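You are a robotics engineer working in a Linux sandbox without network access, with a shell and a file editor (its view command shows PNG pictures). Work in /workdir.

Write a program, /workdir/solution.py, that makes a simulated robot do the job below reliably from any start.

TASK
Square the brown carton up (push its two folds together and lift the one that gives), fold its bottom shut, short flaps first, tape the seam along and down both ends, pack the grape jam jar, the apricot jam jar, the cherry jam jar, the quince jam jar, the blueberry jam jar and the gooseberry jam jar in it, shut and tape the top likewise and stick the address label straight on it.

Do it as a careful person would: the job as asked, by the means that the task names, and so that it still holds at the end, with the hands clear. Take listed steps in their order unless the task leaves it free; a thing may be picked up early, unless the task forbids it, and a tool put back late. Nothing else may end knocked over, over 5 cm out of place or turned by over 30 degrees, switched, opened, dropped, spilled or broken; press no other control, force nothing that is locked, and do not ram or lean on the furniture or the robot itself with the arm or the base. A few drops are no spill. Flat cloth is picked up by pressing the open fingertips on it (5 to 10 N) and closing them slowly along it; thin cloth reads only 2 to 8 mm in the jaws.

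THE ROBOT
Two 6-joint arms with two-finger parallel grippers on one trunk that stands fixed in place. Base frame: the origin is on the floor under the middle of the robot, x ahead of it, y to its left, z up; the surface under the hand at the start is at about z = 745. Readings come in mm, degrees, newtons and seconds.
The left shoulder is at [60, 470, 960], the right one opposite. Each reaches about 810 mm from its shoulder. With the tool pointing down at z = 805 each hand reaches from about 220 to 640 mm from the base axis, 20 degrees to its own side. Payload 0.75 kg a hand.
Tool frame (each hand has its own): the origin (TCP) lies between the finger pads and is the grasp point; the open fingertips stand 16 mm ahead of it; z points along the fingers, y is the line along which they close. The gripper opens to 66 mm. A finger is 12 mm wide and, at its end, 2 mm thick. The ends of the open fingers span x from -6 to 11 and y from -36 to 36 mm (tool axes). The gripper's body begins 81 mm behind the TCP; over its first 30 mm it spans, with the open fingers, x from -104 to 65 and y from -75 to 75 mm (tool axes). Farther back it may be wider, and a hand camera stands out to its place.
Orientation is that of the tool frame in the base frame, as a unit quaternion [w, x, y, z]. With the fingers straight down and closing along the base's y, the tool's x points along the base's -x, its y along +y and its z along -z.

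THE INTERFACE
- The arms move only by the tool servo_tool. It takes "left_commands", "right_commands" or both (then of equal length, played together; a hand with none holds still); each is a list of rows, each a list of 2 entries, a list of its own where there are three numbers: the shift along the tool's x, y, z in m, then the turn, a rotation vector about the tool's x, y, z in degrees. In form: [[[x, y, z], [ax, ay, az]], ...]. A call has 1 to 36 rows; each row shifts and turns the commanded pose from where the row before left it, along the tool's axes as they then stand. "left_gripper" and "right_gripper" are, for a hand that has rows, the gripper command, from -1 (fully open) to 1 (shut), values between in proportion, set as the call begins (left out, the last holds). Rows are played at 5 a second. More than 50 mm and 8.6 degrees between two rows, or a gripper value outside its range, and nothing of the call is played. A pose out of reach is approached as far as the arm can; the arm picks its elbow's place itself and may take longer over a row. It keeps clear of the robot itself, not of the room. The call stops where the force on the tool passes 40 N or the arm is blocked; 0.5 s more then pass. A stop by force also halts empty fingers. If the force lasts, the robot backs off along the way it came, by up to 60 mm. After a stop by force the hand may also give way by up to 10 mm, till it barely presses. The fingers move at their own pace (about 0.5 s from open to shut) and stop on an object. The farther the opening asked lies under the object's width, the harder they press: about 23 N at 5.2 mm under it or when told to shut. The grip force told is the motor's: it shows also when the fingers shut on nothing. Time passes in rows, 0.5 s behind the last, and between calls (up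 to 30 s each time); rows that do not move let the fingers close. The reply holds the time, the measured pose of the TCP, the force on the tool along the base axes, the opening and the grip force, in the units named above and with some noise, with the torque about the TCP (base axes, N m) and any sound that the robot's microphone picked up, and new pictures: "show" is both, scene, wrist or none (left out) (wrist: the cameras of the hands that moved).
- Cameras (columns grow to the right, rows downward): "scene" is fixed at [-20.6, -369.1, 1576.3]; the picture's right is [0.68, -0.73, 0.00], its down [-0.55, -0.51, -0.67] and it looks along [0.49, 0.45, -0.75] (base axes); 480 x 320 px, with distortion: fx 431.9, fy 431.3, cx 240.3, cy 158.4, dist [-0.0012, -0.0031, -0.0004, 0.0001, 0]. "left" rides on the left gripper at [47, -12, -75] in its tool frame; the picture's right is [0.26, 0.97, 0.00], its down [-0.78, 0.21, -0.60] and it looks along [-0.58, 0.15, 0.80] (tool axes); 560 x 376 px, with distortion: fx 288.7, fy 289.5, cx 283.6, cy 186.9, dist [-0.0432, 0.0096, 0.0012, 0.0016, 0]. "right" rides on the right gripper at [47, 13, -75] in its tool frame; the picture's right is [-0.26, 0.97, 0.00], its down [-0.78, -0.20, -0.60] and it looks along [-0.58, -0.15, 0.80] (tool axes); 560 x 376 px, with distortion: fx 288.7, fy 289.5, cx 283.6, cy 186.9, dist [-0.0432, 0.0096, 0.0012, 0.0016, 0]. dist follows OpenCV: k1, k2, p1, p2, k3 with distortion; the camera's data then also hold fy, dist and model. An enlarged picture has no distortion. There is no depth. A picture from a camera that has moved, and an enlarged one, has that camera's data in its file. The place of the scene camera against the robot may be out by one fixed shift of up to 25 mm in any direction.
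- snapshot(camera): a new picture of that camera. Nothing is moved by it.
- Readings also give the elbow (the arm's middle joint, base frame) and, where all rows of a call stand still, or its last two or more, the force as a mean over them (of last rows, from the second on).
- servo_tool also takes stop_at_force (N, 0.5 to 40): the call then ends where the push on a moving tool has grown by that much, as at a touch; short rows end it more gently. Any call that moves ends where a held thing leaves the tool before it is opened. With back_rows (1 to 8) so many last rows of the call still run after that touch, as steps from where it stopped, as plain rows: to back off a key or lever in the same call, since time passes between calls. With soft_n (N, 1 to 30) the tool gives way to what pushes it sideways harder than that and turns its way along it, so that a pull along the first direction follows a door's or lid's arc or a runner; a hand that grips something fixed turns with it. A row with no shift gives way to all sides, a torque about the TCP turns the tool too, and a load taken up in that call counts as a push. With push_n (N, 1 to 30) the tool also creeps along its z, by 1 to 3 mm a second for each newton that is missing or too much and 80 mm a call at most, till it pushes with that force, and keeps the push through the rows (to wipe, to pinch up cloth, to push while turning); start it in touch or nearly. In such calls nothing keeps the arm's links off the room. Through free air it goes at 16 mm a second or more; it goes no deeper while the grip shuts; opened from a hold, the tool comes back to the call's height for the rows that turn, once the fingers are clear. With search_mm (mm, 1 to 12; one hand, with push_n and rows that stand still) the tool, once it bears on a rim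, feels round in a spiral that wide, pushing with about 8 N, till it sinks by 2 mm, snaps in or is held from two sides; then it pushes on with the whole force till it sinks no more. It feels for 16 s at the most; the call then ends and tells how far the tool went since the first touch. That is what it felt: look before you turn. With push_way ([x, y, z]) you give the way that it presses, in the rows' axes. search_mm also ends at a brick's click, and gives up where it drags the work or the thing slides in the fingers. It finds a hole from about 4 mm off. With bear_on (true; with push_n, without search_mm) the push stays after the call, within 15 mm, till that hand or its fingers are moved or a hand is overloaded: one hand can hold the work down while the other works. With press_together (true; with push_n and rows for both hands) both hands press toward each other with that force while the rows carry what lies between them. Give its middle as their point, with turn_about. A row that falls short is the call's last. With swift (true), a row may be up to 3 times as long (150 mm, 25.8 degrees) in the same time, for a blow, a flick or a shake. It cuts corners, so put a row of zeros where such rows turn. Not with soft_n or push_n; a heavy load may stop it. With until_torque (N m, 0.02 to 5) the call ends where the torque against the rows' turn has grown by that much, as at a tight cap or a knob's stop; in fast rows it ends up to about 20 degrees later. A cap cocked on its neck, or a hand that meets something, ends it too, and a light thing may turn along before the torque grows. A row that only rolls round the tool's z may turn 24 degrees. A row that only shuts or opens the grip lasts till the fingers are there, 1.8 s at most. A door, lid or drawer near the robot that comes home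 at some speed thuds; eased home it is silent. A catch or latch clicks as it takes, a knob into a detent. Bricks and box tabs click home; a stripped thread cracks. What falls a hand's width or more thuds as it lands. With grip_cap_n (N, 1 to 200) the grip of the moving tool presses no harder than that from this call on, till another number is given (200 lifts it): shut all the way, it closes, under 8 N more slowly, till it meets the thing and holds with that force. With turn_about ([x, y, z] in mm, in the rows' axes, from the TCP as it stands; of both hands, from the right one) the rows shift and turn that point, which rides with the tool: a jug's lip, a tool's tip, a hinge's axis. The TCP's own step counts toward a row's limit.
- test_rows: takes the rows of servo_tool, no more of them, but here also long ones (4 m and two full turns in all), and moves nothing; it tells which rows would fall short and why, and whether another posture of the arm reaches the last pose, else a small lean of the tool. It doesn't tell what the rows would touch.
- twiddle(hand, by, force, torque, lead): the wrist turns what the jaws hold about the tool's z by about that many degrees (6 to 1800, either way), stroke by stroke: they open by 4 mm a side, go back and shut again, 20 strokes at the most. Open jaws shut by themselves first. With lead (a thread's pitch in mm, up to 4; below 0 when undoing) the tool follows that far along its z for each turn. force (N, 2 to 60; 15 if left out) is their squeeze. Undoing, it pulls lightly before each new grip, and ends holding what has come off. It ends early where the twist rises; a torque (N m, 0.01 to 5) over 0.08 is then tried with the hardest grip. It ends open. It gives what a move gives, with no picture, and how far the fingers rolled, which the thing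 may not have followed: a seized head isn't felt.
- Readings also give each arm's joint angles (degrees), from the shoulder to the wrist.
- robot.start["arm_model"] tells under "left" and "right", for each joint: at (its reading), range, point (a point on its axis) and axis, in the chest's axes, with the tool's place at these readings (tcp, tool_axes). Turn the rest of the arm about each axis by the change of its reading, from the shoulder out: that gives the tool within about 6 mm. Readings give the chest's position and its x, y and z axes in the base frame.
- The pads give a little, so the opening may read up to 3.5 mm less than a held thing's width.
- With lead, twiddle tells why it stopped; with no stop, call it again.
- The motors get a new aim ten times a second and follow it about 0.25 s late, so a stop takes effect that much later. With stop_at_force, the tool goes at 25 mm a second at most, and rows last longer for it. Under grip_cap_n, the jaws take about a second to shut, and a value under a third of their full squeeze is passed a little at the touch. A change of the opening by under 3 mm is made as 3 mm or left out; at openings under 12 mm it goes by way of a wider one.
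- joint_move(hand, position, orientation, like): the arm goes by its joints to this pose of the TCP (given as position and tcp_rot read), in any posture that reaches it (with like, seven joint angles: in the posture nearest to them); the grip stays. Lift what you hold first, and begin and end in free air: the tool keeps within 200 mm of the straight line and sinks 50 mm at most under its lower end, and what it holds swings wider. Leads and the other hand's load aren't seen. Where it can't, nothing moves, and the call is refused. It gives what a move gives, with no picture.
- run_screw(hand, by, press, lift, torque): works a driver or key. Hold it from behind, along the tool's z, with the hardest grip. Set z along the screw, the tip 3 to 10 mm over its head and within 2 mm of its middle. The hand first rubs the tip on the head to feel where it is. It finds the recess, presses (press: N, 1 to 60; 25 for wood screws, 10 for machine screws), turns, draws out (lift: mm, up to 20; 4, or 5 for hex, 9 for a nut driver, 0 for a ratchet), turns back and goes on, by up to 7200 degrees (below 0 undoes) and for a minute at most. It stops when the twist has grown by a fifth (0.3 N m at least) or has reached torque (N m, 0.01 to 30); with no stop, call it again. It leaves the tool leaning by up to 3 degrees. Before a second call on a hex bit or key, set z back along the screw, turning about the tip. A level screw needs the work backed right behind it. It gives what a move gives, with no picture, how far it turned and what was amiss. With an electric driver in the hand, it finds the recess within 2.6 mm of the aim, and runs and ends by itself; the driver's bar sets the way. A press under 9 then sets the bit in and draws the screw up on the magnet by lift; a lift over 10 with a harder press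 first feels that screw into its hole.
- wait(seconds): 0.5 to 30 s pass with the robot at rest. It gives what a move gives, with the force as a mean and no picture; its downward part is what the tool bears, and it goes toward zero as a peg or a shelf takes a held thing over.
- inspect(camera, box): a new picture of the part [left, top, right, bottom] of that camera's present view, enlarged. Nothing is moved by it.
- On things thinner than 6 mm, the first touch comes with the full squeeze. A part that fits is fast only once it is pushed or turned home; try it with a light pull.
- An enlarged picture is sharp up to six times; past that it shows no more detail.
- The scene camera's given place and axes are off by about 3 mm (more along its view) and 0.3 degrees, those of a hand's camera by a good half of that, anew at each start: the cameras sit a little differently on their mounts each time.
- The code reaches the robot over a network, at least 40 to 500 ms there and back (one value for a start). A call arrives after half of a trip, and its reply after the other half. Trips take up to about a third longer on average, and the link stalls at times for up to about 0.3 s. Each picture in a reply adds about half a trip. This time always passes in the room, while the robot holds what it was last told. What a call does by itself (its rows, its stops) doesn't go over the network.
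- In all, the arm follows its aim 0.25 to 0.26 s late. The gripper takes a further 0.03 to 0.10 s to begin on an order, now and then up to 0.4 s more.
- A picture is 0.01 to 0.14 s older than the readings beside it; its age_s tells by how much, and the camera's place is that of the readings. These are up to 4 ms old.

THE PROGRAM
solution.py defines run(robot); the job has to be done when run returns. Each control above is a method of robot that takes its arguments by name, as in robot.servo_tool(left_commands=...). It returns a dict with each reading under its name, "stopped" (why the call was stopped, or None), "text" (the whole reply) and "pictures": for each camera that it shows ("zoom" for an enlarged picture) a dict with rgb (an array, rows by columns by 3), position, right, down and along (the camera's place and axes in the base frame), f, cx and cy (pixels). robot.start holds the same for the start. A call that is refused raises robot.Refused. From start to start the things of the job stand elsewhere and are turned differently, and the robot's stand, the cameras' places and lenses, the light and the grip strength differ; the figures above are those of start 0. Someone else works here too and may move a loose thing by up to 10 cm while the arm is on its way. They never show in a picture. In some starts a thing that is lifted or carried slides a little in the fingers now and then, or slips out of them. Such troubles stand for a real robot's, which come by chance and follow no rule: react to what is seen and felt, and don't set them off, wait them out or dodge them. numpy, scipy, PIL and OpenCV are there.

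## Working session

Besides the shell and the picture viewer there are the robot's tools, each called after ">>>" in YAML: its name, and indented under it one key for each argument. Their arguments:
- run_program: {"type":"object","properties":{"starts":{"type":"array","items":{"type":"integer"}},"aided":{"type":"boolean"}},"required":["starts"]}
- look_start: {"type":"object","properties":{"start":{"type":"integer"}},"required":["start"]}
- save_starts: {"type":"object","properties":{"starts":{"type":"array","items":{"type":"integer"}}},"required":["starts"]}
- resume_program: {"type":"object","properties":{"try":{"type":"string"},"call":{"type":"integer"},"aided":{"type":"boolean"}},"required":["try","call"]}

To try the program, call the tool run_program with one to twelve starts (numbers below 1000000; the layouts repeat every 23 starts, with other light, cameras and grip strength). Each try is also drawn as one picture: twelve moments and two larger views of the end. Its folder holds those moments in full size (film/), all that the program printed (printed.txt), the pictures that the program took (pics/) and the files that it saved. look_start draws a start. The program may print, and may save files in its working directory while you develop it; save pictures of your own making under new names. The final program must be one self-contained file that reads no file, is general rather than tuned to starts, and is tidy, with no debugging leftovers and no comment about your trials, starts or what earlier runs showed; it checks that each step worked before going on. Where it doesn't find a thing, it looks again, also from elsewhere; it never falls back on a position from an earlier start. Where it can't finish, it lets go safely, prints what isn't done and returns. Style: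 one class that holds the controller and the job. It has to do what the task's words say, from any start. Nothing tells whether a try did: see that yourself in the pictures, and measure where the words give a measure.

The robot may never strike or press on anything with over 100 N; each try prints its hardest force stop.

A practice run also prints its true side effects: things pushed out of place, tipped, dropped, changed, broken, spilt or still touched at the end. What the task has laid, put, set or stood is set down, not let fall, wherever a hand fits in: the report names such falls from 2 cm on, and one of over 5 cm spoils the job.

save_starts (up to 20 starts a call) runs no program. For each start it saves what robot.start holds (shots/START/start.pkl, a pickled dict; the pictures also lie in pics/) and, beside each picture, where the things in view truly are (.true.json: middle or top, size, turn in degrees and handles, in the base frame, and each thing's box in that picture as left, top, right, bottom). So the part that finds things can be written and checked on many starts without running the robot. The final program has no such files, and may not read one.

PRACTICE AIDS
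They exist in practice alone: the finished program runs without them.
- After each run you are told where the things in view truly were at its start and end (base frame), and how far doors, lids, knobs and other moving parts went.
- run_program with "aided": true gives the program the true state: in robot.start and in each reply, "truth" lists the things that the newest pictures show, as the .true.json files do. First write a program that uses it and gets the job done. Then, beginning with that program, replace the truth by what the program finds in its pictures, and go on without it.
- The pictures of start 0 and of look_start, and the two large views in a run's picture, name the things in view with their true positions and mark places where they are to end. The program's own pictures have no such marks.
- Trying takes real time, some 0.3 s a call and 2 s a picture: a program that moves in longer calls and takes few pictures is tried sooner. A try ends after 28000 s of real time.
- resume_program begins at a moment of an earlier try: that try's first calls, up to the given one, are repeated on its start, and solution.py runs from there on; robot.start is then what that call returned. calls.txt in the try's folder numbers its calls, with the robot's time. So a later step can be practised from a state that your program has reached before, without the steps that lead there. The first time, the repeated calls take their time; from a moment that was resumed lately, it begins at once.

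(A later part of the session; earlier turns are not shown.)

```bash
cd /workdir && cat dev.py sk.py gun.py dry.py
```

```text
import pickle, traceback, copy, time, os, glob
np.set_printoptions(precision=1,suppress=True,linewidth=250)
class Dev(Packer):
    SKIP=('robot','last','f','LOG','ST','n','picked')
    def __init__(s,robot):
        s.f=open('log.txt','w'); s.LOG=[]; s.ST={}; s.n=0; s.T={}
        super().__init__(robot); s.scene=robot.start['pictures'].get('scene'); s.absorb(robot.start)
        if 'RESUME' in globals():
            n,S=pickle.load(open('/workdir/runs/'+RESUME[0]+'/st.pkl','rb'))[RESUME[1]]; s.__dict__.update(S); s.n=n
    def absorb(s,r):
        for t in r.get('truth') or []: s.T[t['name'].replace('brown carton ','')]=t
    def mark(s,name):
        s.ST[name]=(s.n,copy.deepcopy({k:v for k,v in s.__dict__.items() if k not in s.SKIP and not callable(v)})); pickle.dump(s.ST,open('st.pkl','wb')); s.note('MARK',name,'call',s.n)
    def note(s,*a): print(*a,file=s.f,flush=True)
    def call(s,tool,**a):
        r=super().call(tool,**a); s.n+=1; s.absorb(r)
        s.LOG.append((s.n,tool,{k:v for k,v in a.items() if 'commands' not in k},r,dict(s.q),dict(s.offset),dict(s.mount))); return r
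    def rep(s,tag,hands,r,want):
        o=f"{s.n} {tag} t{s.last['t']:.0f}"
        for h in hands:
            p,R=s.measured(h); o+=f" |{h[0]} {p.round()} e{(p-want[h][0]).round(1)} r{np.linalg.norm(rotvec(R@want[h][1].T)):.0f} F{np.array(r[h+'_ft_force']).round()} w{r[h+'_gripper_width']:.0f}"
        if r.get('stopped'): o+=' STOP '+r['stopped'][:130]
        for k in r:
            if k not in('text','truth','pictures','stopped','t','arm_model') and not k.startswith(('left_','right_','chest','left joints','right joints','stopped in')): o+=f' [{k}: {r[k]}]'
        o=o.replace('. ',' ').replace('.]',']').replace('-0 ','0 ').replace('-0]','0]')
        while '  ' in o: o=o.replace('  ',' ')
        s.note(o.replace('[ ','['))
    def play(s,paths,*a,**k):
        for h,v in paths.items():
            if s.track(h,v,s.q[h]) is None:
                q=s.q[h]
                for i,(p,R) in enumerate(v):
                    q2=ik(h,p,R,q)
                    if q2 is None or margin(q2-s.offset[h])<1.5: s.note('UNREACH',h,i,len(v),p,q,q2); break
                    q=q2
        r=super().play(paths,*a,**k); s.rep('play',paths,r,{h:v[-1] if v else s.aim(h) for h,v in paths.items()}); return r
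    def swing(s,h,q):
        r=super().swing(h,q); s.rep('swing',[h],r,{h:fk(h,q)}); 
        if abs(s.read_joints(h)+s.offset[h]-q).max()>5: s.note('   POSTURE',q,s.read_joints(h))
        return r
    def obstacles(s): return s.fixed+s.extra
    def world(s,start):
        import sys; sys.path.insert(0,'/workdir'); import lay; L=lay.layout(start)
        f=lambda k,lo,hi: block(lo,hi,vec(*L[k][0],745),rot(EZ,L[k][1]))
        s.fixed=[PLATFORM,block((0,-900,700),(900,900,745)),f('feeder',(-60,-84,0),(60,59,76)),f('board',(-135,-90,0),(135,90,10)),f('board',(-117,-72,0),(117,72,68)),block((0,-300,0),(20,300,400),vec(640,0,745),rot(EY,20))]; s.extra=[]
    def carton(s):
        """middle, axes from the truth of the front wall and a flap"""
        r=s.call('snapshot',camera='scene'); s.state(r=r); T={t['name'].replace('brown carton ',''):t for t in r['truth']}
        W={k:vec(*T[n]['centre']) for k,n in(('f','brown carton'),('k','back wall'),('l','left wall'),('r','right wall')) if n in T}
        Z=-vec(*[T[n] for n in('back wall','left wall','right wall') if n in T][0]['axis'])
        if 'f' in W and 'k' in W: M=(W['f']+W['k'])/2; X=np.cross(W['f']-W['k'],Z)
        else: M=(W['l']+W['r'])/2; X=W['r']-W['l']
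        return M,frame(Z,x=X)
    def state(s,cam='scene',r=None):
        if r is None: r=s.call('snapshot',camera=cam)
        o=''
        for t in sorted(r.get('truth') or [],key=lambda t:t['name']):
            n=t['name'].replace('brown carton ','')
            if 'now' in t and (abs(t['now'])<0.6 or n=='back wall' and 'left wall' in str(r['truth'])): continue
            if 'now' in t: o+=f" {''.join(w[0] for w in n.split()) if n[0]!='b' else 'k'+''.join(w[0] for w in n.split()[1:])}={t['now']:g}"
            elif n in('brown carton',) or 'tape' in n and 'gun' not in n: o+=f" {n[-6:]}:{[int(x) for x in t.get('centre',t.get('top'))]} y{t.get('yaw')} t{t.get('tilt')}"
        s.note('   STATE',o); return r
    def zoom(s,P,half,cam='scene',c=None):
        c=c or s.scene
        X=np.array([c['right'],c['down'],c['along']])@(np.array(P,float)-c['position']); u=c['cx']+c['f']*X[0]/X[2]; v=c['cy']+c['f']*X[1]/X[2]; w=c['f']*half/X[2]
        h_,w_=c['rgb'].shape[:2]
        r=s.call('inspect',camera=cam,box=[int(max(0,u-1.5*w)),int(max(0,v-w)),int(min(w_,u+1.5*w)),int(min(h_,v+w))]); s.state(r=r); return r
    def cached_cal(s,start):
        for h,v in zip(HANDS,pickle.load(open('/workdir/cal.pkl','rb'))[start]):
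            s.offset[h],s.mount[h]=v[:6],v[6:]; s.resync(h)
def run(robot):
    b=Dev(robot)
    try: job(b)
    except Exception: b.note(traceback.format_exc()); print('EXC')
    pickle.dump(b.LOG,open('log.pkl','wb'))
def heading(az,el,x=None,y=None): return frame(rot(EZ,az)@rot(EY,el)@EX,x=x,y=y)
def wzoom(b,hand,P,half):
    """enlarged wrist picture round base point P"""
    p,R=b.measured(hand); sg=-SIDE[hand]
    C=p+R@(vec(47,-12*sg,-75)+b.mount[hand][:3]); A=R@np.array([[.26*sg,.97,0],[-.78,.2*sg,-.6],[-.58,.15*sg,.8]]).T
    X=(vec(*P)-C)@A; u=283.6+289*X[0]/X[2]; v=187+289*X[1]/X[2]; w=289*half/X[2]
    return b.call('inspect',camera=hand,box=[int(max(0,u-1.5*w)),int(max(0,v-w)),int(min(560,u+1.5*w)),int(min(376,v+w))])
def tip(d,P,t,x):
    t=np.radians(t); z=d*np.sin(t)-EZ*np.cos(t); R=frame(z,x=x); return P-16*z,R
def both(b,l,r,step=30,**k): return b.play({'left':b.line(b.aim('left'),l,step),'right':b.line(b.aim('right'),r,step)},**k)
def cam_at(hand,P,dist,az,el):
    """tool pose with the camera dist from P, looking along azimuth az, el degrees down; P lies 18 deg above the picture's middle"""
    d=rot(EZ,az)@rot(EY,el)@EX
    R=down(az,-(90-el)+20); return vec(*P)-dist*d-R@vec(47,-12*(1 if hand=='left' else -1),-75),R
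WALLS=('front','right','back','left')
def cmodel(A,R,th):
    """per wall: middle, way, inner normal. R columns: u (A to D), w (to the top), n"""
    u,w,n=R.T; s=u*cos(th)+n*sin(th); P=[A,A+200*u,A+200*u+140*s,A+140*s,A]; out={}
    for k,name in enumerate(WALLS):
        d=unit(P[k+1]-P[k]); m=np.cross(d,w); out[name]=((P[k]+P[k+1])/2-1.75*m,d,m,P[k],P[k+1])
    return out
def cfit(b,cams=('scene',),say=True,r=None):
    T={}
    for cam in ([None] if r else [])+list(cams if not r else ()):
        for t in (r if cam is None else b.call('snapshot',camera=cam)).get('truth') or []: T[t['name'].replace('brown carton ','')]=t
    fl={n:t for n,t in T.items() if n.endswith('flap')}
    def res(x):
        R=rot(x[3:6],1); M=cmodel(x[:3],R,x[6]); o=[]
        for n,t in T.items():
            if n=='brown carton': o+=list(M['front'][0]-t['centre'])
            elif n.endswith('wall'): o+=list(M[n.split()[0]][0]-t['centre'])+list(30*(-R[:,1]-t['axis']))+[2*((180-x[6] if n[0]=='b' else x[6])-t['now'])]
            elif n in fl:
                c,d,m,_,_=M[n.split()[0]]; sg=1 if 'top' in n else -1; h=48.5 if n[0] in 'fb' else 44.5; pv=c+sg*h*R[:,1]
                o+=list(pv-t['pivot'])+list(0.5*(pv+35.5*(sg*R[:,1]*cos(t['now'])+m*sin(t['now']))-t['centre']))+list(30*(sg*d-t['axis']))
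        return np.array(o)
    if len(res(np.zeros(7)))<12: b.note('   FIT few',list(T)); return getattr(b,'fit',None)
    s=min((least_squares(res,np.r_[300,0,750,v,th]) for v in ([0,0,0],[-90,0,0],[90,0,0],[0,0,100]) for th in(10,80)),key=lambda s:s.cost)
    R=rot(s.x[3:6],1); b.fit=s.x[:3],R,s.x[6]; b.flaps={**getattr(b,'flaps',{}),**{n:t['now'] for n,t in fl.items()}}
    if say: b.note('   FIT A',s.x[:3].round(1),'u',(np.degrees([np.arctan2(R[1,0],R[0,0]),np.arcsin(R[2,0])])).round(1),'w',R[:,1].round(2).tolist(),f'th {s.x[6]:.1f} rms {np.sqrt(np.mean(s.fun**2)):.1f}',' '.join(f"{n[0] if n[0]!='b' else 'k'}{n.split()[1][0]}={t['now']:.0f}" for n,t in sorted(fl.items()) if abs(t['now'])>0.9),[(n,t.get('centre')) for n,t in T.items() if 'tape' in n and 'gun' not in n] or '')
    return b.fit
def squeeze_pose(M,out,half,up,alpha,cam,over=0):
    R=frame(-(out*cos(alpha)+up*sin(alpha)),x=cam*up)
    return M+out*(half-over)-16*R[:,2]-(3+6*np.sign(R[:,0]@-out))*R[:,0],R
def carry(b,M0,A0,M1,A1,axis,spot,bottom=70,top=70,over=11):
    """axis: index of the squeezed local axis; spot: local contact offset"""
    half=(LONG,SHORT)[axis]; corners=skin(carton_boxes(np.zeros(3),np.eye(3),bottom,top)[0],999)
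    v=rotvec(A1@A0.T); n=max(4,int(np.linalg.norm(v)/5),int(np.linalg.norm(M1-M0)/15)); path=[(M0,A0)]
    for t in np.linspace(0,1,n+1):
        A=rot(v,t)@A0; M=M0+(M1-M0)*t; M[2]=745+12-(corners@A.T)[:,2].min(); path.append((M,A))
    path.append((M1+4*EZ,A1)); path.append((M1-2*EZ,A1))
    b.note('carton room',min(gaps(M+skin(carton_boxes(np.zeros(3),np.eye(3),bottom,top)[0],30)@A.T,b.fixed[:1]+b.fixed[2:]).min() for M,A in path))
    plan={}
    for hand in HANDS:
        o=np.eye(3)[axis]*np.sign((A0+A1)[1,axis])*-SIDE[hand]; best=(-999,)
        for alpha,rho,cam in itertools.product((15,25,35,45,55,65),range(-75,76,15),(1,-1)):
            up=rot(o,rho)@A0.T@EZ
            if (A1@up)[2]<0.2: continue
            f=lambda M,A,ov,up=up,alpha=alpha,cam=cam,o=o:squeeze_pose(M+A@spot,A@o,half,A@up,alpha,cam,ov)
            P=[f(M0,A0,-30)]+[f(M,A,0) for M,A in path[::2]]+[f(M1,A1,0),f(M1,A1,-30)]
            val,Q=ease(hand,P,b.fixed)
            if val>0: val=min(val,*[clearance(hand,q,carton_boxes(M,A,bottom,top),66,60)+15 for q,(M,A) in((Q[1],path[0]),)])
            if val>best[0]: best=(val,Q,f,alpha,rho,cam)
        plan[hand]=best; b.note(hand,best[0],best[3:],best[1][0],best[1][-1])
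    b.extra=carton_boxes(M0,A0,bottom,top)
    for hand in HANDS: b.travel(hand,plan[hand][1][0])
    f={h:plan[h][2] for h in HANDS}
    go=lambda L,step,turn=6,**k:b.play({h:b.line(b.aim(h),[f[h](*a) for a in L],step,turn) for h in HANDS},**k)
    go([(M0,A0,-8)],12,grips={h:66 for h in HANDS}); b.state(r=go([(M0,A0,over)],3,show='scene'))
    k=len(path)//2
    b.state(r=go([(M,A,over) for M,A in path[1:k]],20,show='scene'))
    b.state(r=go([(M,A,over) for M,A in path[k:]],20,show='scene'))
    go([(M1,A1,-5)],3); b.state(r=go([(M1,A1,-35)],10,show='scene'))
    b.extra=carton_boxes(M1,A1,bottom,top)
def hook_pose(P,ex,side,elev,tilt,turn,cam,width=66):
    """lowest inner tip corner of the far finger at P; the hand comes from the given side of the fold"""
    ey=np.cross(EZ,ex)*side
    m=unit(-ex*cos(turn)-ey*sin(turn))*cos(tilt)+EZ*sin(tilt)
    flat=unit(np.cross(EZ,m)); flat*=np.sign(flat@ey); up=np.cross(m,flat); up*=np.sign(up[2])
    back=flat*cos(elev)+up*sin(elev)
    y=m*cos(5)-back*sin(5); z=-(back*cos(5)+m*sin(5))
    R=frame(z,y=cam*y)
    return P-16*z+y*width/2+(6*np.sign(R[2,0])-3)*R[:,0],R
def stop_pose(P,yaw,lean):
    R=down(yaw,-lean); return P-16*R[:,2]+3*R[:,0]+12*sin(max(lean,0))*EZ,R
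def corners(side,width=66): return np.array([[3+x,side*width/2,16] for x in(-6,6)])
def claw(P,inward,side,elev,tilt,turn,cam,width=66):
    """inner pad of one finger faces `inward`; its leading tip corner is at P; the hand leans to `side` (a vector along the fold)"""
    m=(inward*cos(turn)+side*sin(turn))*cos(tilt)+EZ*sin(tilt)
    flat=unit(np.cross(EZ,m)); flat*=np.sign(flat@side); up=np.cross(m,flat); up*=np.sign(up[2])
    back=flat*cos(elev)+up*sin(elev)
    y=m*cos(5)-back*sin(5); R=frame(-(back*cos(5)+m*sin(5)),y=cam*y)
    C=corners(-cam,width)@R.T
    return P-C[np.argmax(C@inward)],R
def flat(b):
    b.state(); t=b.T['inside']; yaw=t['yaw']; Rc=rot(EZ,yaw); c=vec(*t['top'])+Rc@vec(70,42,0); c[2]=745
    b.extra=[block((-170,-119,0),(170,119,13),c,Rc)]; return c,yaw,Rc[:,0],Rc[:,1]
def prod(P,toward,lean,cam):
    """narrow side of the fingertips faces `toward`, leaning back; the leading tip corner is at P. cam=1: the hand camera leads"""
    R=frame(toward*sin(lean)-EZ*cos(lean),x=cam*toward)
    return P-R@(TIP+6*cam*EX),R
def thin(P,toward,lean,x):
    R=frame(toward*sin(lean)-EZ*cos(lean),x=x); return P-R@TIP-1.6*R[:,1]*np.sign(R[:,1]@toward),R
def choose(b,hand,options,make,boxes=None,width=66,start=60,other=False):
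    boxes=b.fixed if boxes is None else boxes; best=(-1e9,None)
    for k,o in enumerate(options):
        val,Q=ease(hand,make(*o),boxes,width,start)
        if other and val>-20: val=min([val]+[arms_apart({**b.q,hand:q})-6 for q in Q])
        val=min(val,12)-0.01*k
        if val>best[0]: best=val,o
        if val>=12-0.01*k: break
    b.note('choose',hand,round(best[0],1),best[1]); return best[1]
def pin_pose(P,toward,az,cam,lean=45):
    t=rot(EZ,az)@toward
    return thin(P-6*abs(sin(az))*toward,t,lean,cam*np.cross(t,EZ))
def tube_boxes(A,R,th,lo=-118.5,hi=118.5):
    return [block((-np.linalg.norm(q-p)/2,-2,lo),(np.linalg.norm(q-p)/2,2,hi),c,np.c_[d,np.cross(R[:,1],d),R[:,1]]) for c,d,m,p,q in cmodel(A,R,th).values()]
def tube_points(th):
    return np.concatenate([skin(x,40) for x in tube_boxes(np.zeros(3),np.eye(3),th)])
def standing(M,yaw,th,up):
    """A and axes of the tube standing at M with u at the yaw; up=+1: top up"""
    u=rot(EZ,yaw)@EX; w=up*EZ; n=np.cross(u,w); A=vec(*M[:2],0)-100*u-70*(u*cos(th)+n*sin(th)); A[2]=745+118.5
    return A,np.c_[u,w,n]
def arch(p0,R0,p1,R1,points,high=90,n=16):
    """poses from one to the other that keep the carried points (tool frame) high over the table in between"""
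    v=rotvec(R1@R0.T); out=[]
    for t in np.linspace(0,1,n+1):
        R=rot(v,t)@R0; p=p0+(p1-p0)*t; p[2]=745+high-(points@R.T)[:,2].min(); out.append((p,R))
    return out+[(p1,R1)]
def diagonal(th): return np.hypot(200+140*cos(th),140*sin(th)),np.degrees(np.arctan2(140*sin(th),200+140*cos(th)))
def cradle(M,az,th,sg,pitch,width,over=0,cam=1,height=138):
    """sg=+1: corner B, which lies toward az from M; tube bottom-up"""
    L,a=diagonal(th); out=sg*(rot(EZ,az-a+th/2)@EX); P=vec(*M[:2],745+height)+sg*(L/2-over)*(rot(EZ,az)@EX)
    P=P+out*(3.5/sin(th/2)-width/2/np.tan(np.radians(th/2)))
    R=frame(-out*cos(pitch)-EZ*sin(pitch),x=-cam*EZ)
    return P-R@(TIP+6*np.sign(R[:,0]@-out)*EX),R
def middle(fit):
    A,R,th=fit; u,w,n=R.T; return A+100*u+70*(u*cos(th)+n*sin(th)),np.degrees(np.arctan2(u[1],u[0]))
def place(b,hand,M1,yaw1):
    A,R,th=cfit(b); M,yaw=middle(b.fit); b.extra=tube_boxes(A,R,th); up=np.sign(R[2,1])
    W=cmodel(A,R,th); k=max(('front','back'),key=lambda k:-SIDE[hand]*W[k][0][1]); c,d,m,_,_=W[k]
    T=rot(EZ,yaw1-yaw); M1=vec(*M1[:2],M[2])
    def path(cam):
        R0=frame(-EZ,x=cam*d); p0=c+70*EZ-3*R0[:,0]; p1=M1+T@(p0-M)
        return [(p0+90*EZ,R0),(p0,R0),(p0+12*EZ,R0),(p1+12*EZ,T@R0),(p1,T@R0),(p1+90*EZ,T@R0)]
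    P=path(*choose(b,hand,[(1,),(-1,)],path))
    b.go(hand,*P); b.move(hand,P[1],grip=50,step=20); b.grip(hand,0); b.move(hand,*P[2:4],step=15); b.move(hand,P[4],step=4); b.grip(hand,30); b.move(hand,P[5])
    cfit(b); b.extra=tube_boxes(*b.fit)
def pusher(P,inward,lean,cam=1):
    """both fingertips side by side, narrow side toward `inward`, leaning back; leading tip corner at P"""
    return prod(P,inward,lean,cam)
def fork(P,i,lean,side,cam,width):
    """outer finger's inner tip edge at P, pushing along i; body leans outward by lean and along i x z by side"""
    R=rot(i,side)@frame(i*sin(lean)-EZ*cos(lean),x=cam*np.cross(i,EZ)); y=R[:,1]*np.sign(R[:,1]@i)
    return P-R@TIP+y*width/2+6*abs(sin(side))*EZ,R
def flap_point(M,i,long,a,r,along=0):
    return M-(70 if long else 100)*i+(48.5 if long else 44.5)*EZ+r*(EZ*cos(a)+i*sin(a))+3.5*(EZ*sin(a)-i*cos(a))+along*np.cross(i,EZ)
def upright(b):
    cfit(b); M,yaw=middle(b.fit); M=M-3.5*EZ; u=rot(EZ,yaw)@EX
    if u[0]<0: u=-u
    return M,u,np.cross(EZ,u)
def pinch_flap(M,i,long,a,back,al,lean,cam,r=32):
    """jaws on the flap that folds along i, at angle a"""
    e=np.cross(i,EZ); H=M-(70 if long else 100)*i+(48.5 if long else 44.5)*EZ; R=frame(e*sin(lean)-EZ*cos(lean),y=cam*i)
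    p=-1.75*i+al*e+r*EZ-R@TIP-back*R[:,2]; T=rot(e,-a); return H+T@p,T@R
def shut(b,M,u,v,start=0,deep=115,crease=True):
    dry=hasattr(b,'dry'); W=44; I={'left':u,'right':-u}
    def go(step=12,grips=None,pushes=None,**L): return cfit(b,r=b.play({h:b.line(b.aim(h),P,step) for h,P in L.items()},grips,pushes,show='scene'))
    g=lambda h,a,r,out,*o:fork(flap_point(M,I[h],0,a,r)-out*I[h],I[h],*o,W)
    o={h:choose(b,h,[(l,s,c) for l in (20,30) for s in (0,10,-10,20,-20,30,-30) for c in (1,-1)],lambda *s:[g(h,*a,*s) for a in((start,95,18),(0,15,0),(45,50,0),(90,50,0),(deep,50,0))]) for h in HANDS}
    f=lambda h,a,r,out=0:g(h,a,r,out,*o[h]); L=lambda *a:[f('left',*x) for x in a]; Rr=lambda *a:[f('right',*x) for x in a]
    for h in HANDS: b.go(h,f(h,start,95,18),f(h,90,50))
    sweep=[(a,54) for a in np.linspace(start,deep,9)]
    go(left=L((start,55,18),(start,55,4)),right=Rr((start,55,18),(start,55,4)),grips={h:W for h in HANDS})
    go(left=L(*sweep)); go(left=L(*sweep[::-1][:6])); go(right=Rr(*sweep)); go(right=Rr(*sweep[::-1][:6],(20,95,10))); b.mark('s')
    l=lambda a,r,out=0:fork(flap_point(M,u,0,a,r)+20*v-out*u,u,35,0,1,0)
    r=lambda a,r,up=0:fork(flap_point(M,-u,0,a,r)-15*v+up*EZ,-u,0,-14,-1,66)
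    go(left=L((20,95,10))); b.go('left',l(20,85),l(90,42)); b.go('right',r(30,90),r(92,66),r(92,67,60))
    go(left=[l(20,85),l(45,50),l(70,44),l(93,42)],grips={'left':0})
    go(right=[r(35,55),r(45,52),r(70,52),r(92,54)],grips={'right':66}); go(right=[r(92,69,-3)],step=5,pushes={'right':-6*EZ}); go(left=[l(70,44),l(45,50),l(10,95,10)]); b.mark('h')
    if crease:
        p=lambda a,back,al,lean,cam:pinch_flap(M,-v,1,a,back,al,lean,cam)
        o=choose(b,'left',[(al,l,c) for al in (70,55) for l in (-55,-45) for c in (1,-1)],lambda *o:[p(a,k,*o) for a,k in((0,70),(0,0),(25,0),(45,0))],other=True)
        l=lambda a,back=0:p(a,back,*o)
        b.go('left',l(0,70),l(45)); b.move('left',l(0),grip=40,step=15); b.note(b.grip('left',0))
        go(left=[l(a) for a in range(5,46,5)],pushes={'left':-8*EZ}); go(left=[l(a) for a in (40,35,30,25)],pushes={'left':0*EZ}); b.grip('left',30); go(left=[l(22,70)])
    def lp(a,r,out,al,side,cam,lean=None):
        R=rot(u,-np.interp(a,(0,90),(28,10)) if lean is None else -lean)@frame(u*sin(side)-EZ*cos(side),y=cam*v); return flap_point(M,-v,1,a,r)+out*v+al*u-R@TIP+6*sin(side)*EZ,R
    o=choose(b,'left',[(al,s,c) for al in (-50,-65) for s in (45,50) for c in (-1,1)],lambda *o:[lp(*a,*o) for a in((0,95,25),(0,60,0),(25,58,0),(48,52,0))],other=True)
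    l=lambda a,r,out=0:lp(a,r,out,*o)
    b.go('left',l(0,95,25),l(90,50)); go(left=[l(0,62,20)],grips={'left':0}); go(left=[l(a,60) for a in (0,8,15,22,30)]+[l(40,55),l(48,52)],step=8); b.note(arms_apart(b.q))
    go(right=[r(92,67,70)],pushes={'right':0*EZ}); b.go('right',(M-150*v+30*u+210*EZ,b.aim('right')[1]))
    go(left=[l(60,50),l(75,48),l(91,45)],step=8,pushes={'left':-20*EZ})
    g=lambda a,r,out,al,*o:fork(flap_point(M,v,1,a,r)-out*v+al*u,v,*o,0)
    o2=choose(b,'right',[(30,s,c) for s in (0,10,-10,20,-20,30,-30) for c in (-1,1)],lambda *s:[g(*a,*s) for a in((0,95,30,0),(0,50,0,0),(45,50,0,0),(90,50,0,45))],other=True)
    f=lambda a,r,out=0,al=0:g(a,r,out,al,*o2)
    b.go('right',f(0,95,30),f(90,50)); go(right=[f(0,60,20)],grips={'right':0}); go(right=[f(a,61) for a in (0,8,15,22,30)],step=8)
    go(right=[f(a,50) for a in (45,60)]+[f(75,52,0,45),f(92,48,0,45)],step=8,pushes={'right':-10*EZ})
    s=lambda up:(lambda p,R:(p+up*EZ,R))(*lp(90,70,0,-15,50,o[2],0))
    go(left=[lp(78,55,0,-15,50,o[2],0)],pushes={'left':0*EZ}); go(left=[s(10)],grips={'left':66},step=4); go(left=[s(-1)],step=4,pushes={'left':-25*EZ}); b.note(arms_apart(b.q))
    go(right=[f(60,55,0,45),f(20,90,20,45)],pushes={'right':0*EZ}); b.M,b.u=M,u
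ROLLER=vec(234.5,-34,0)
def gun_axes(s,psi):
    X=-np.cos(np.radians(psi))*EZ+np.sin(np.radians(psi))*s; Z=np.cross(EZ,s); return np.c_[X,np.cross(Z,X),Z]
def gstate(b,cam='scene'):
    b.T.pop('red tape gun',0); r=b.call('snapshot',camera=cam); g=b.T.get('red tape gun')
    if g:
        p,R=b.measured('right'); Rg=R@b.gR.T; o=p-Rg@b.gp
        b.note('   GUN handle err',(vec(*g['handles'][0])-o)@Rg,'centre',(vec(*g['centre'])-o)@Rg,g['yaw'],g['tilt'],[ (k,v) for k,v in g.items() if k not in('name','centre','size','yaw','tilt','foot_top_z','handles','box')],[t for t in r['truth'] if 'tape' in t['name'] and 'gun' not in t['name']])
def gun_pose(b,P,Rg): return P+Rg@(b.gp-ROLLER),Rg@b.gR
def take_gun(b,G,yaw,pitch=34,x=42):
    Rg=rot(EZ,yaw); b.gp=vec(x,0,-4); b.gR=down(0,-pitch); b.G=G,yaw
    p,R=G+Rg@b.gp,Rg@b.gR
    b.go('right',(p-70*R[:,2],R),(p,R)); b.move('right',(p-35*R[:,2],R),grip=50); b.settle('right',1.5); b.move('right',(p,R),step=10); b.note(b.grip('right',0))
    b.load['right']=(0.62,b.gR.T@(vec(109,28,0)-b.gp))
    b.held['right']=(np.concatenate([skin(block((70,-47,-29),(243,78,29)),30),skin(block((-65,-11,-15),(70,11,15)),40)])-b.gp)@b.gR
    b.shift('right',30*EZ,step=6); b.shift('right',110*EZ); gstate(b,'right')
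    g=b.T.get('red tape gun')
    if g:
        p,R=b.measured('right'); H=(vec(*g['handles'][0])-p)@R; C=(vec(*g['centre'])-p)@R; d=b.gR@(C-H)
        droop=np.degrees(np.arctan2(-d[2],d[0])); b.gR=down(0,-pitch-droop); b.gp=-b.gR@H; b.note('droop',droop,b.gp,d)
def roller(b,r,M,u):
    g=[t for t in r.get('truth') or [] if t['name']=='red tape gun']
    if not g: return
    g=g[0]; H,C=vec(*g['handles'][0]),vec(*g['centre']); Z=b.measured('right')[1]@b.gR.T@EZ; d=unit(C-H); Z=unit(Z-d*(d@Z))
    X=rot(Z,-10.4)@d; P=C+141.5*X-51*np.cross(Z,X); v=np.cross(EZ,u); A=np.c_[u,v,EZ]
    p,R=b.measured('right'); P0=p+R@b.gR.T@(ROLLER-b.gp)
    b.note('      ROLLER',((P-M)@A).round(),'vs model',((P-P0)@A).round(),'psi',round(np.degrees(np.arctan2(-X@u,-X[2]))),'side',round(np.degrees(np.arcsin(X@v)))); return P-P0
def true_right(b):
    o=vec(-1.71,.34,-.31,2.94,1.56,3.67); b.q['right']=b.q['right']+o-b.offset['right']; b.offset['right']=o
    b.gp=vec(47.5,0,-3); b.gR=down(0,-39.7); b.load['right']=(0.62,b.gR.T@(vec(109,28,0)-b.gp))
def taper(b):
    u=b.u; cfit(b); T=middle(b.fit)[0]+52*EZ; ab=b.gR.T@(ROLLER-b.gp)
    at=lambda a,z,psi,v=0:gun_pose(b,T+a*u+z*EZ+v*np.cross(EZ,u),gun_axes(-u,psi))
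    def mv(*L,step=6,F=None,pic=None,**k):
        r=b.move('right',*[at(*a) for a in L],step=step,turn=3,about=ab,pushes=None if F is None else {'right':np.r_[F[0]*u+F[1]*EZ,ab]},**k)
        r=b.zoom(T+L[-1][0]*u*0.8-10*EZ,95) if pic else b.call('snapshot',camera='scene'); roller(b,r,T,u)
    return T,u,np.cross(EZ,u),at,mv
def put_gun(b):
    G,yaw=b.G; Rg=rot(EZ,yaw); p,R=G+Rg@b.gp,Rg@b.gR
    b.go('right',(p+110*EZ,R),(p,R)); b.move('right',(p+20*EZ,R)); b.move('right',(p,R),step=4)
    b.load['right']=NO_LOAD; b.held['right']=(); b.move('right',(p,R),(p,R),(p,R)); b.grip('right',55); b.move('right',(p-60*R[:,2]+20*EZ,R)); gstate(b,'right')
def lathe(b,M0,yaw0,M1,yaw1,force=8):
    corners=skin(carton_boxes(np.zeros(3),np.eye(3),2,70)[0],999); spot=20*EZ
    def box(M,yaw,roll): return M,rot(EZ,yaw)@rot(EY,180+roll)
    def path(way):
        z=TABLE+185; out=[box(M0,yaw0,0),box(vec(*M0[:2],z),yaw0,0)]
        for t in np.linspace(0,1,25)[1:]: out.append(box(vec(*(M0+(M1-M0)*t)[:2],z),yaw0+(yaw1-yaw0)*t,way*180*t))
        return out+[box(M1+15*EZ,yaw1,way*180),box(M1,yaw1,way*180)]
    def pose(hand,M,A,tilt,swing,cam,off=0):
        i=SIDE[hand]*A[:,1]; z=rot(EZ,swing*(hand!=b.spin))@i*cos(tilt)-EZ*sin(tilt)
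        if hand==b.spin: y=cam*rot(i,swing)@A[:,0]; R=frame(z-y*(z@y),y=y)
        else: R=frame(z,x=cam*EZ)
        return M+A@spot-i*(SHORT+off+6*abs(R[:,0]@i))-R@TIP,R
    best=(-999,)
    for b.spin,way in itertools.product(HANDS,(1,-1)):
        P=path(way); plan={}
        for hand in HANDS:
            def make(*o): return [pose(hand,*P[0],*o,30)]+[pose(hand,*x,*o) for x in P]+[pose(hand,*P[-1],*o,30)]
            vals=[]
            for o in itertools.product((40,30,50,60),(0,-15,15,-30,30),(1,-1)):
                w=66*(hand==b.spin); val,Q=ease(hand,make(*o),b.fixed,w,30)
                if val>0: val=min([val]+[clearance(hand,q,carton_boxes(*x,2,70),w,70) for q,x in zip(Q[1:-1],P)])
                vals.append((min(val,10)-0.01*len(vals),o,Q))
            plan[hand]=max(vals,key=lambda x:x[0])
        val=min(plan[h][0] for h in HANDS); b.note(way,[(round(plan[h][0]),plan[h][1]) for h in HANDS])
        if val>best[0]: best=val,P,plan,b.spin
    _,P,plan,b.spin=best; b.extra=carton_boxes(*P[0],2,70)
    for h in HANDS: b.travel(h,plan[h][2][0])
    def go(L,step,off=0,F=None,**k):
        return cfit(b,r=b.play({h:[pose(h,*x,*plan[h][1],off) for x in L] for h in HANDS},pushes=F is not None and {h:SIDE[h]*F*L[-1][1][:,1] for h in HANDS} or None,show='scene',**k))
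    def legs(a,c,n): return [(a[0]+(c[0]-a[0])*t,rot(rotvec(c[1]@a[1].T),t)@a[1]) for t in np.arange(1,n+1)/n]
    b.play({h:b.line(b.aim(h),[pose(h,*P[0],*plan[h][1],4)],8) for h in HANDS},{h:66*(h==b.spin) for h in HANDS})
    go([P[0]]*5,0,F=force); b.zoom(M0,120); b.call('snapshot',camera='left'); b.call('snapshot',camera='right')
    for x in legs(P[0],P[1],8)[:4]: go([x]*2,0,F=force)
    if b.fit[0][2]<870 and not hasattr(b,'dry'): return
    go(legs(P[0],P[1],8)[4:],0,F=force)
    S=[x for a,c in zip(P[1:-3],P[2:-2]) for x in legs(a,c,2)]
    for k in range(0,48,16): go(S[k:k+16],0,F=force)
    go(legs(P[-3],P[-2],7)+legs(P[-2],P[-1],5),0,F=force); go([P[-1]]*5,0,F=0,off=3)
    b.play({h:b.line(b.aim(h),[pose(h,*P[-1],*plan[h][1],30)],8) for h in HANDS}); cfit(b); b.extra=carton_boxes(*P[-1],2,70)
def tape(b,G,yaw):
    true_right(b); b.load['right']=NO_LOAD; take_gun(b,G,yaw,x=46); b.load['right']=(0.62,b.gR.T@(vec(109,28,0)-b.gp)); b.mark('g')
    T,u,v,at,mv=taper(b); p=-19; T-=2*EZ
    b.go('right',at(135,50,p),at(135,-40,p),at(0,12,-25),at(-115,-50,-50)); mv((135,-38,p),step=15); e=roller(b,b.call('snapshot',camera='right'),T,u); e is None or T.__isub__(e); mv((135,-38,p),step=15); b.mark('t0')
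    mv((121,-40,p),step=4); mv((116,-40,p),(116,-40,p),step=2,F=(-7,0),pic=1)
    mv((116,-10,p),step=5); mv((116,4,p),(109,16,p),step=4,F=(-1,0)); mv((92,17,p),step=5,F=(0,0))
    mv((92,12,p),(92,12,p),step=2,F=(0,-12)); mv((50,12,p),step=8,pic=1); b.mark('t1')
    p0,R0=b.aim('left'); R=max((frame(-v*sin(45)-EZ*cos(45),y=cam*u) for cam in (1,-1)),key=lambda R:ease('left',[(T+52*v,R)])[0])
    side=lambda z:(T+52*v-15*u+(z+3)*EZ-R@TIP,R)
    b.move('left',(p0+25*EZ-20*u,R0),pushes={'left':0*EZ},step=12); b.go('left',side(30),side(0)); b.move('left',side(0),step=8); b.move('left',side(-1),side(-1),pushes={'left':-25*EZ})
    mv((-40,12,-25),(-95,12,-40),step=10); b.mark('t2')
    mv((-108,12,-45),step=4,F=(-2,-8),pic=1); mv((-122,8,-50),(-126,-4,-55),step=4,F=(0,0))
    mv((-122,-14,-58),(-116,-14,-58),step=2,F=(6,0),pic=1); mv((-116,-35,-58),step=5); mv((-114,-42,-55),step=3,F=(8,0),pic=1)
    mv((-114,-42,-48),(-114,-42,-36)); mv((-130,-42,-36),F=(0,0),pic=1); mv((-150,-30,-36),(-150,30,-36))
    b.move('left',(b.aim('left')[0]+60*EZ,None),pushes={'left':0*EZ}); put_gun(b); b.zoom(T,150); b.mark('t3')
"""kinematic dry run of solution.py from its RESUME point"""
import pickle,os,sys,copy,numpy as np
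sys.path.insert(0,'/workdir'); os.makedirs('/tmp/dry',exist_ok=True); os.chdir('/tmp/dry')
import solution as S
from scipy.spatial.transform import Rotation
n,_=pickle.load(open(f'/workdir/runs/{S.RESUME[0]}/st.pkl','rb'))[S.RESUME[1]]
L=[e for e in pickle.load(open(f'/workdir/runs/{S.RESUME[0]}/log.pkl','rb')) if e[0]<=n]
class Fake:
    class Refused(Exception): pass
    def __init__(s):
        s.start=dict([e[3] for e in L if 'left_position' in e[3]][-1]); s.r=dict(s.start)
        pics=[e[3] for e in L if e[3].get('truth')]; s.truth=pics[-1]['truth'] if pics else []
        sc=[e[3]['pictures']['scene'] for e in L if 'scene' in e[3].get('pictures',{})]; s.start['pictures']={'scene':sc[-1]} if sc else {}; s.b=None
    def reply(s,a={}):
        b=s.b
        for h in S.HANDS:
            q=b.q[h]-b.offset[h]
            if a.get('hand')==h and 'like' in a: q=np.delete(a['like'],2)
            p,R=S.fk(h,q); x,y,z,w=Rotation.from_matrix(R).as_quat()
            s.r.update({h+'_position':p,h+'_tcp_rot':[w,x,y,z],h+'_joint angles':np.insert(q,2,0)})
            if h+'_gripper' in a: s.r[h+'_gripper_width']=33*(1-a[h+'_gripper'])
        return dict(s.r,stopped=None,text='',truth=s.truth,pictures={})
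    def __getattr__(s,k): return lambda **a:s.reply(a)
f=Fake(); b=S.Dev(f); f.b=b; b.dry=True
b.rep=lambda *a:None; S.cfit=lambda b,*a,**k:b.fit
try: S.job(b); print('dry ok')
except Exception:
    import traceback; print(''.join(traceback.format_exc().splitlines(True)[3:5]+traceback.format_exc().splitlines(True)[-1:]))
print(''.join(l for l in open('log.txt') if 'STATE' not in l and 'GUN' not in l and 'MARK' not in l)[-1500:].replace('\n',' ; '))
```

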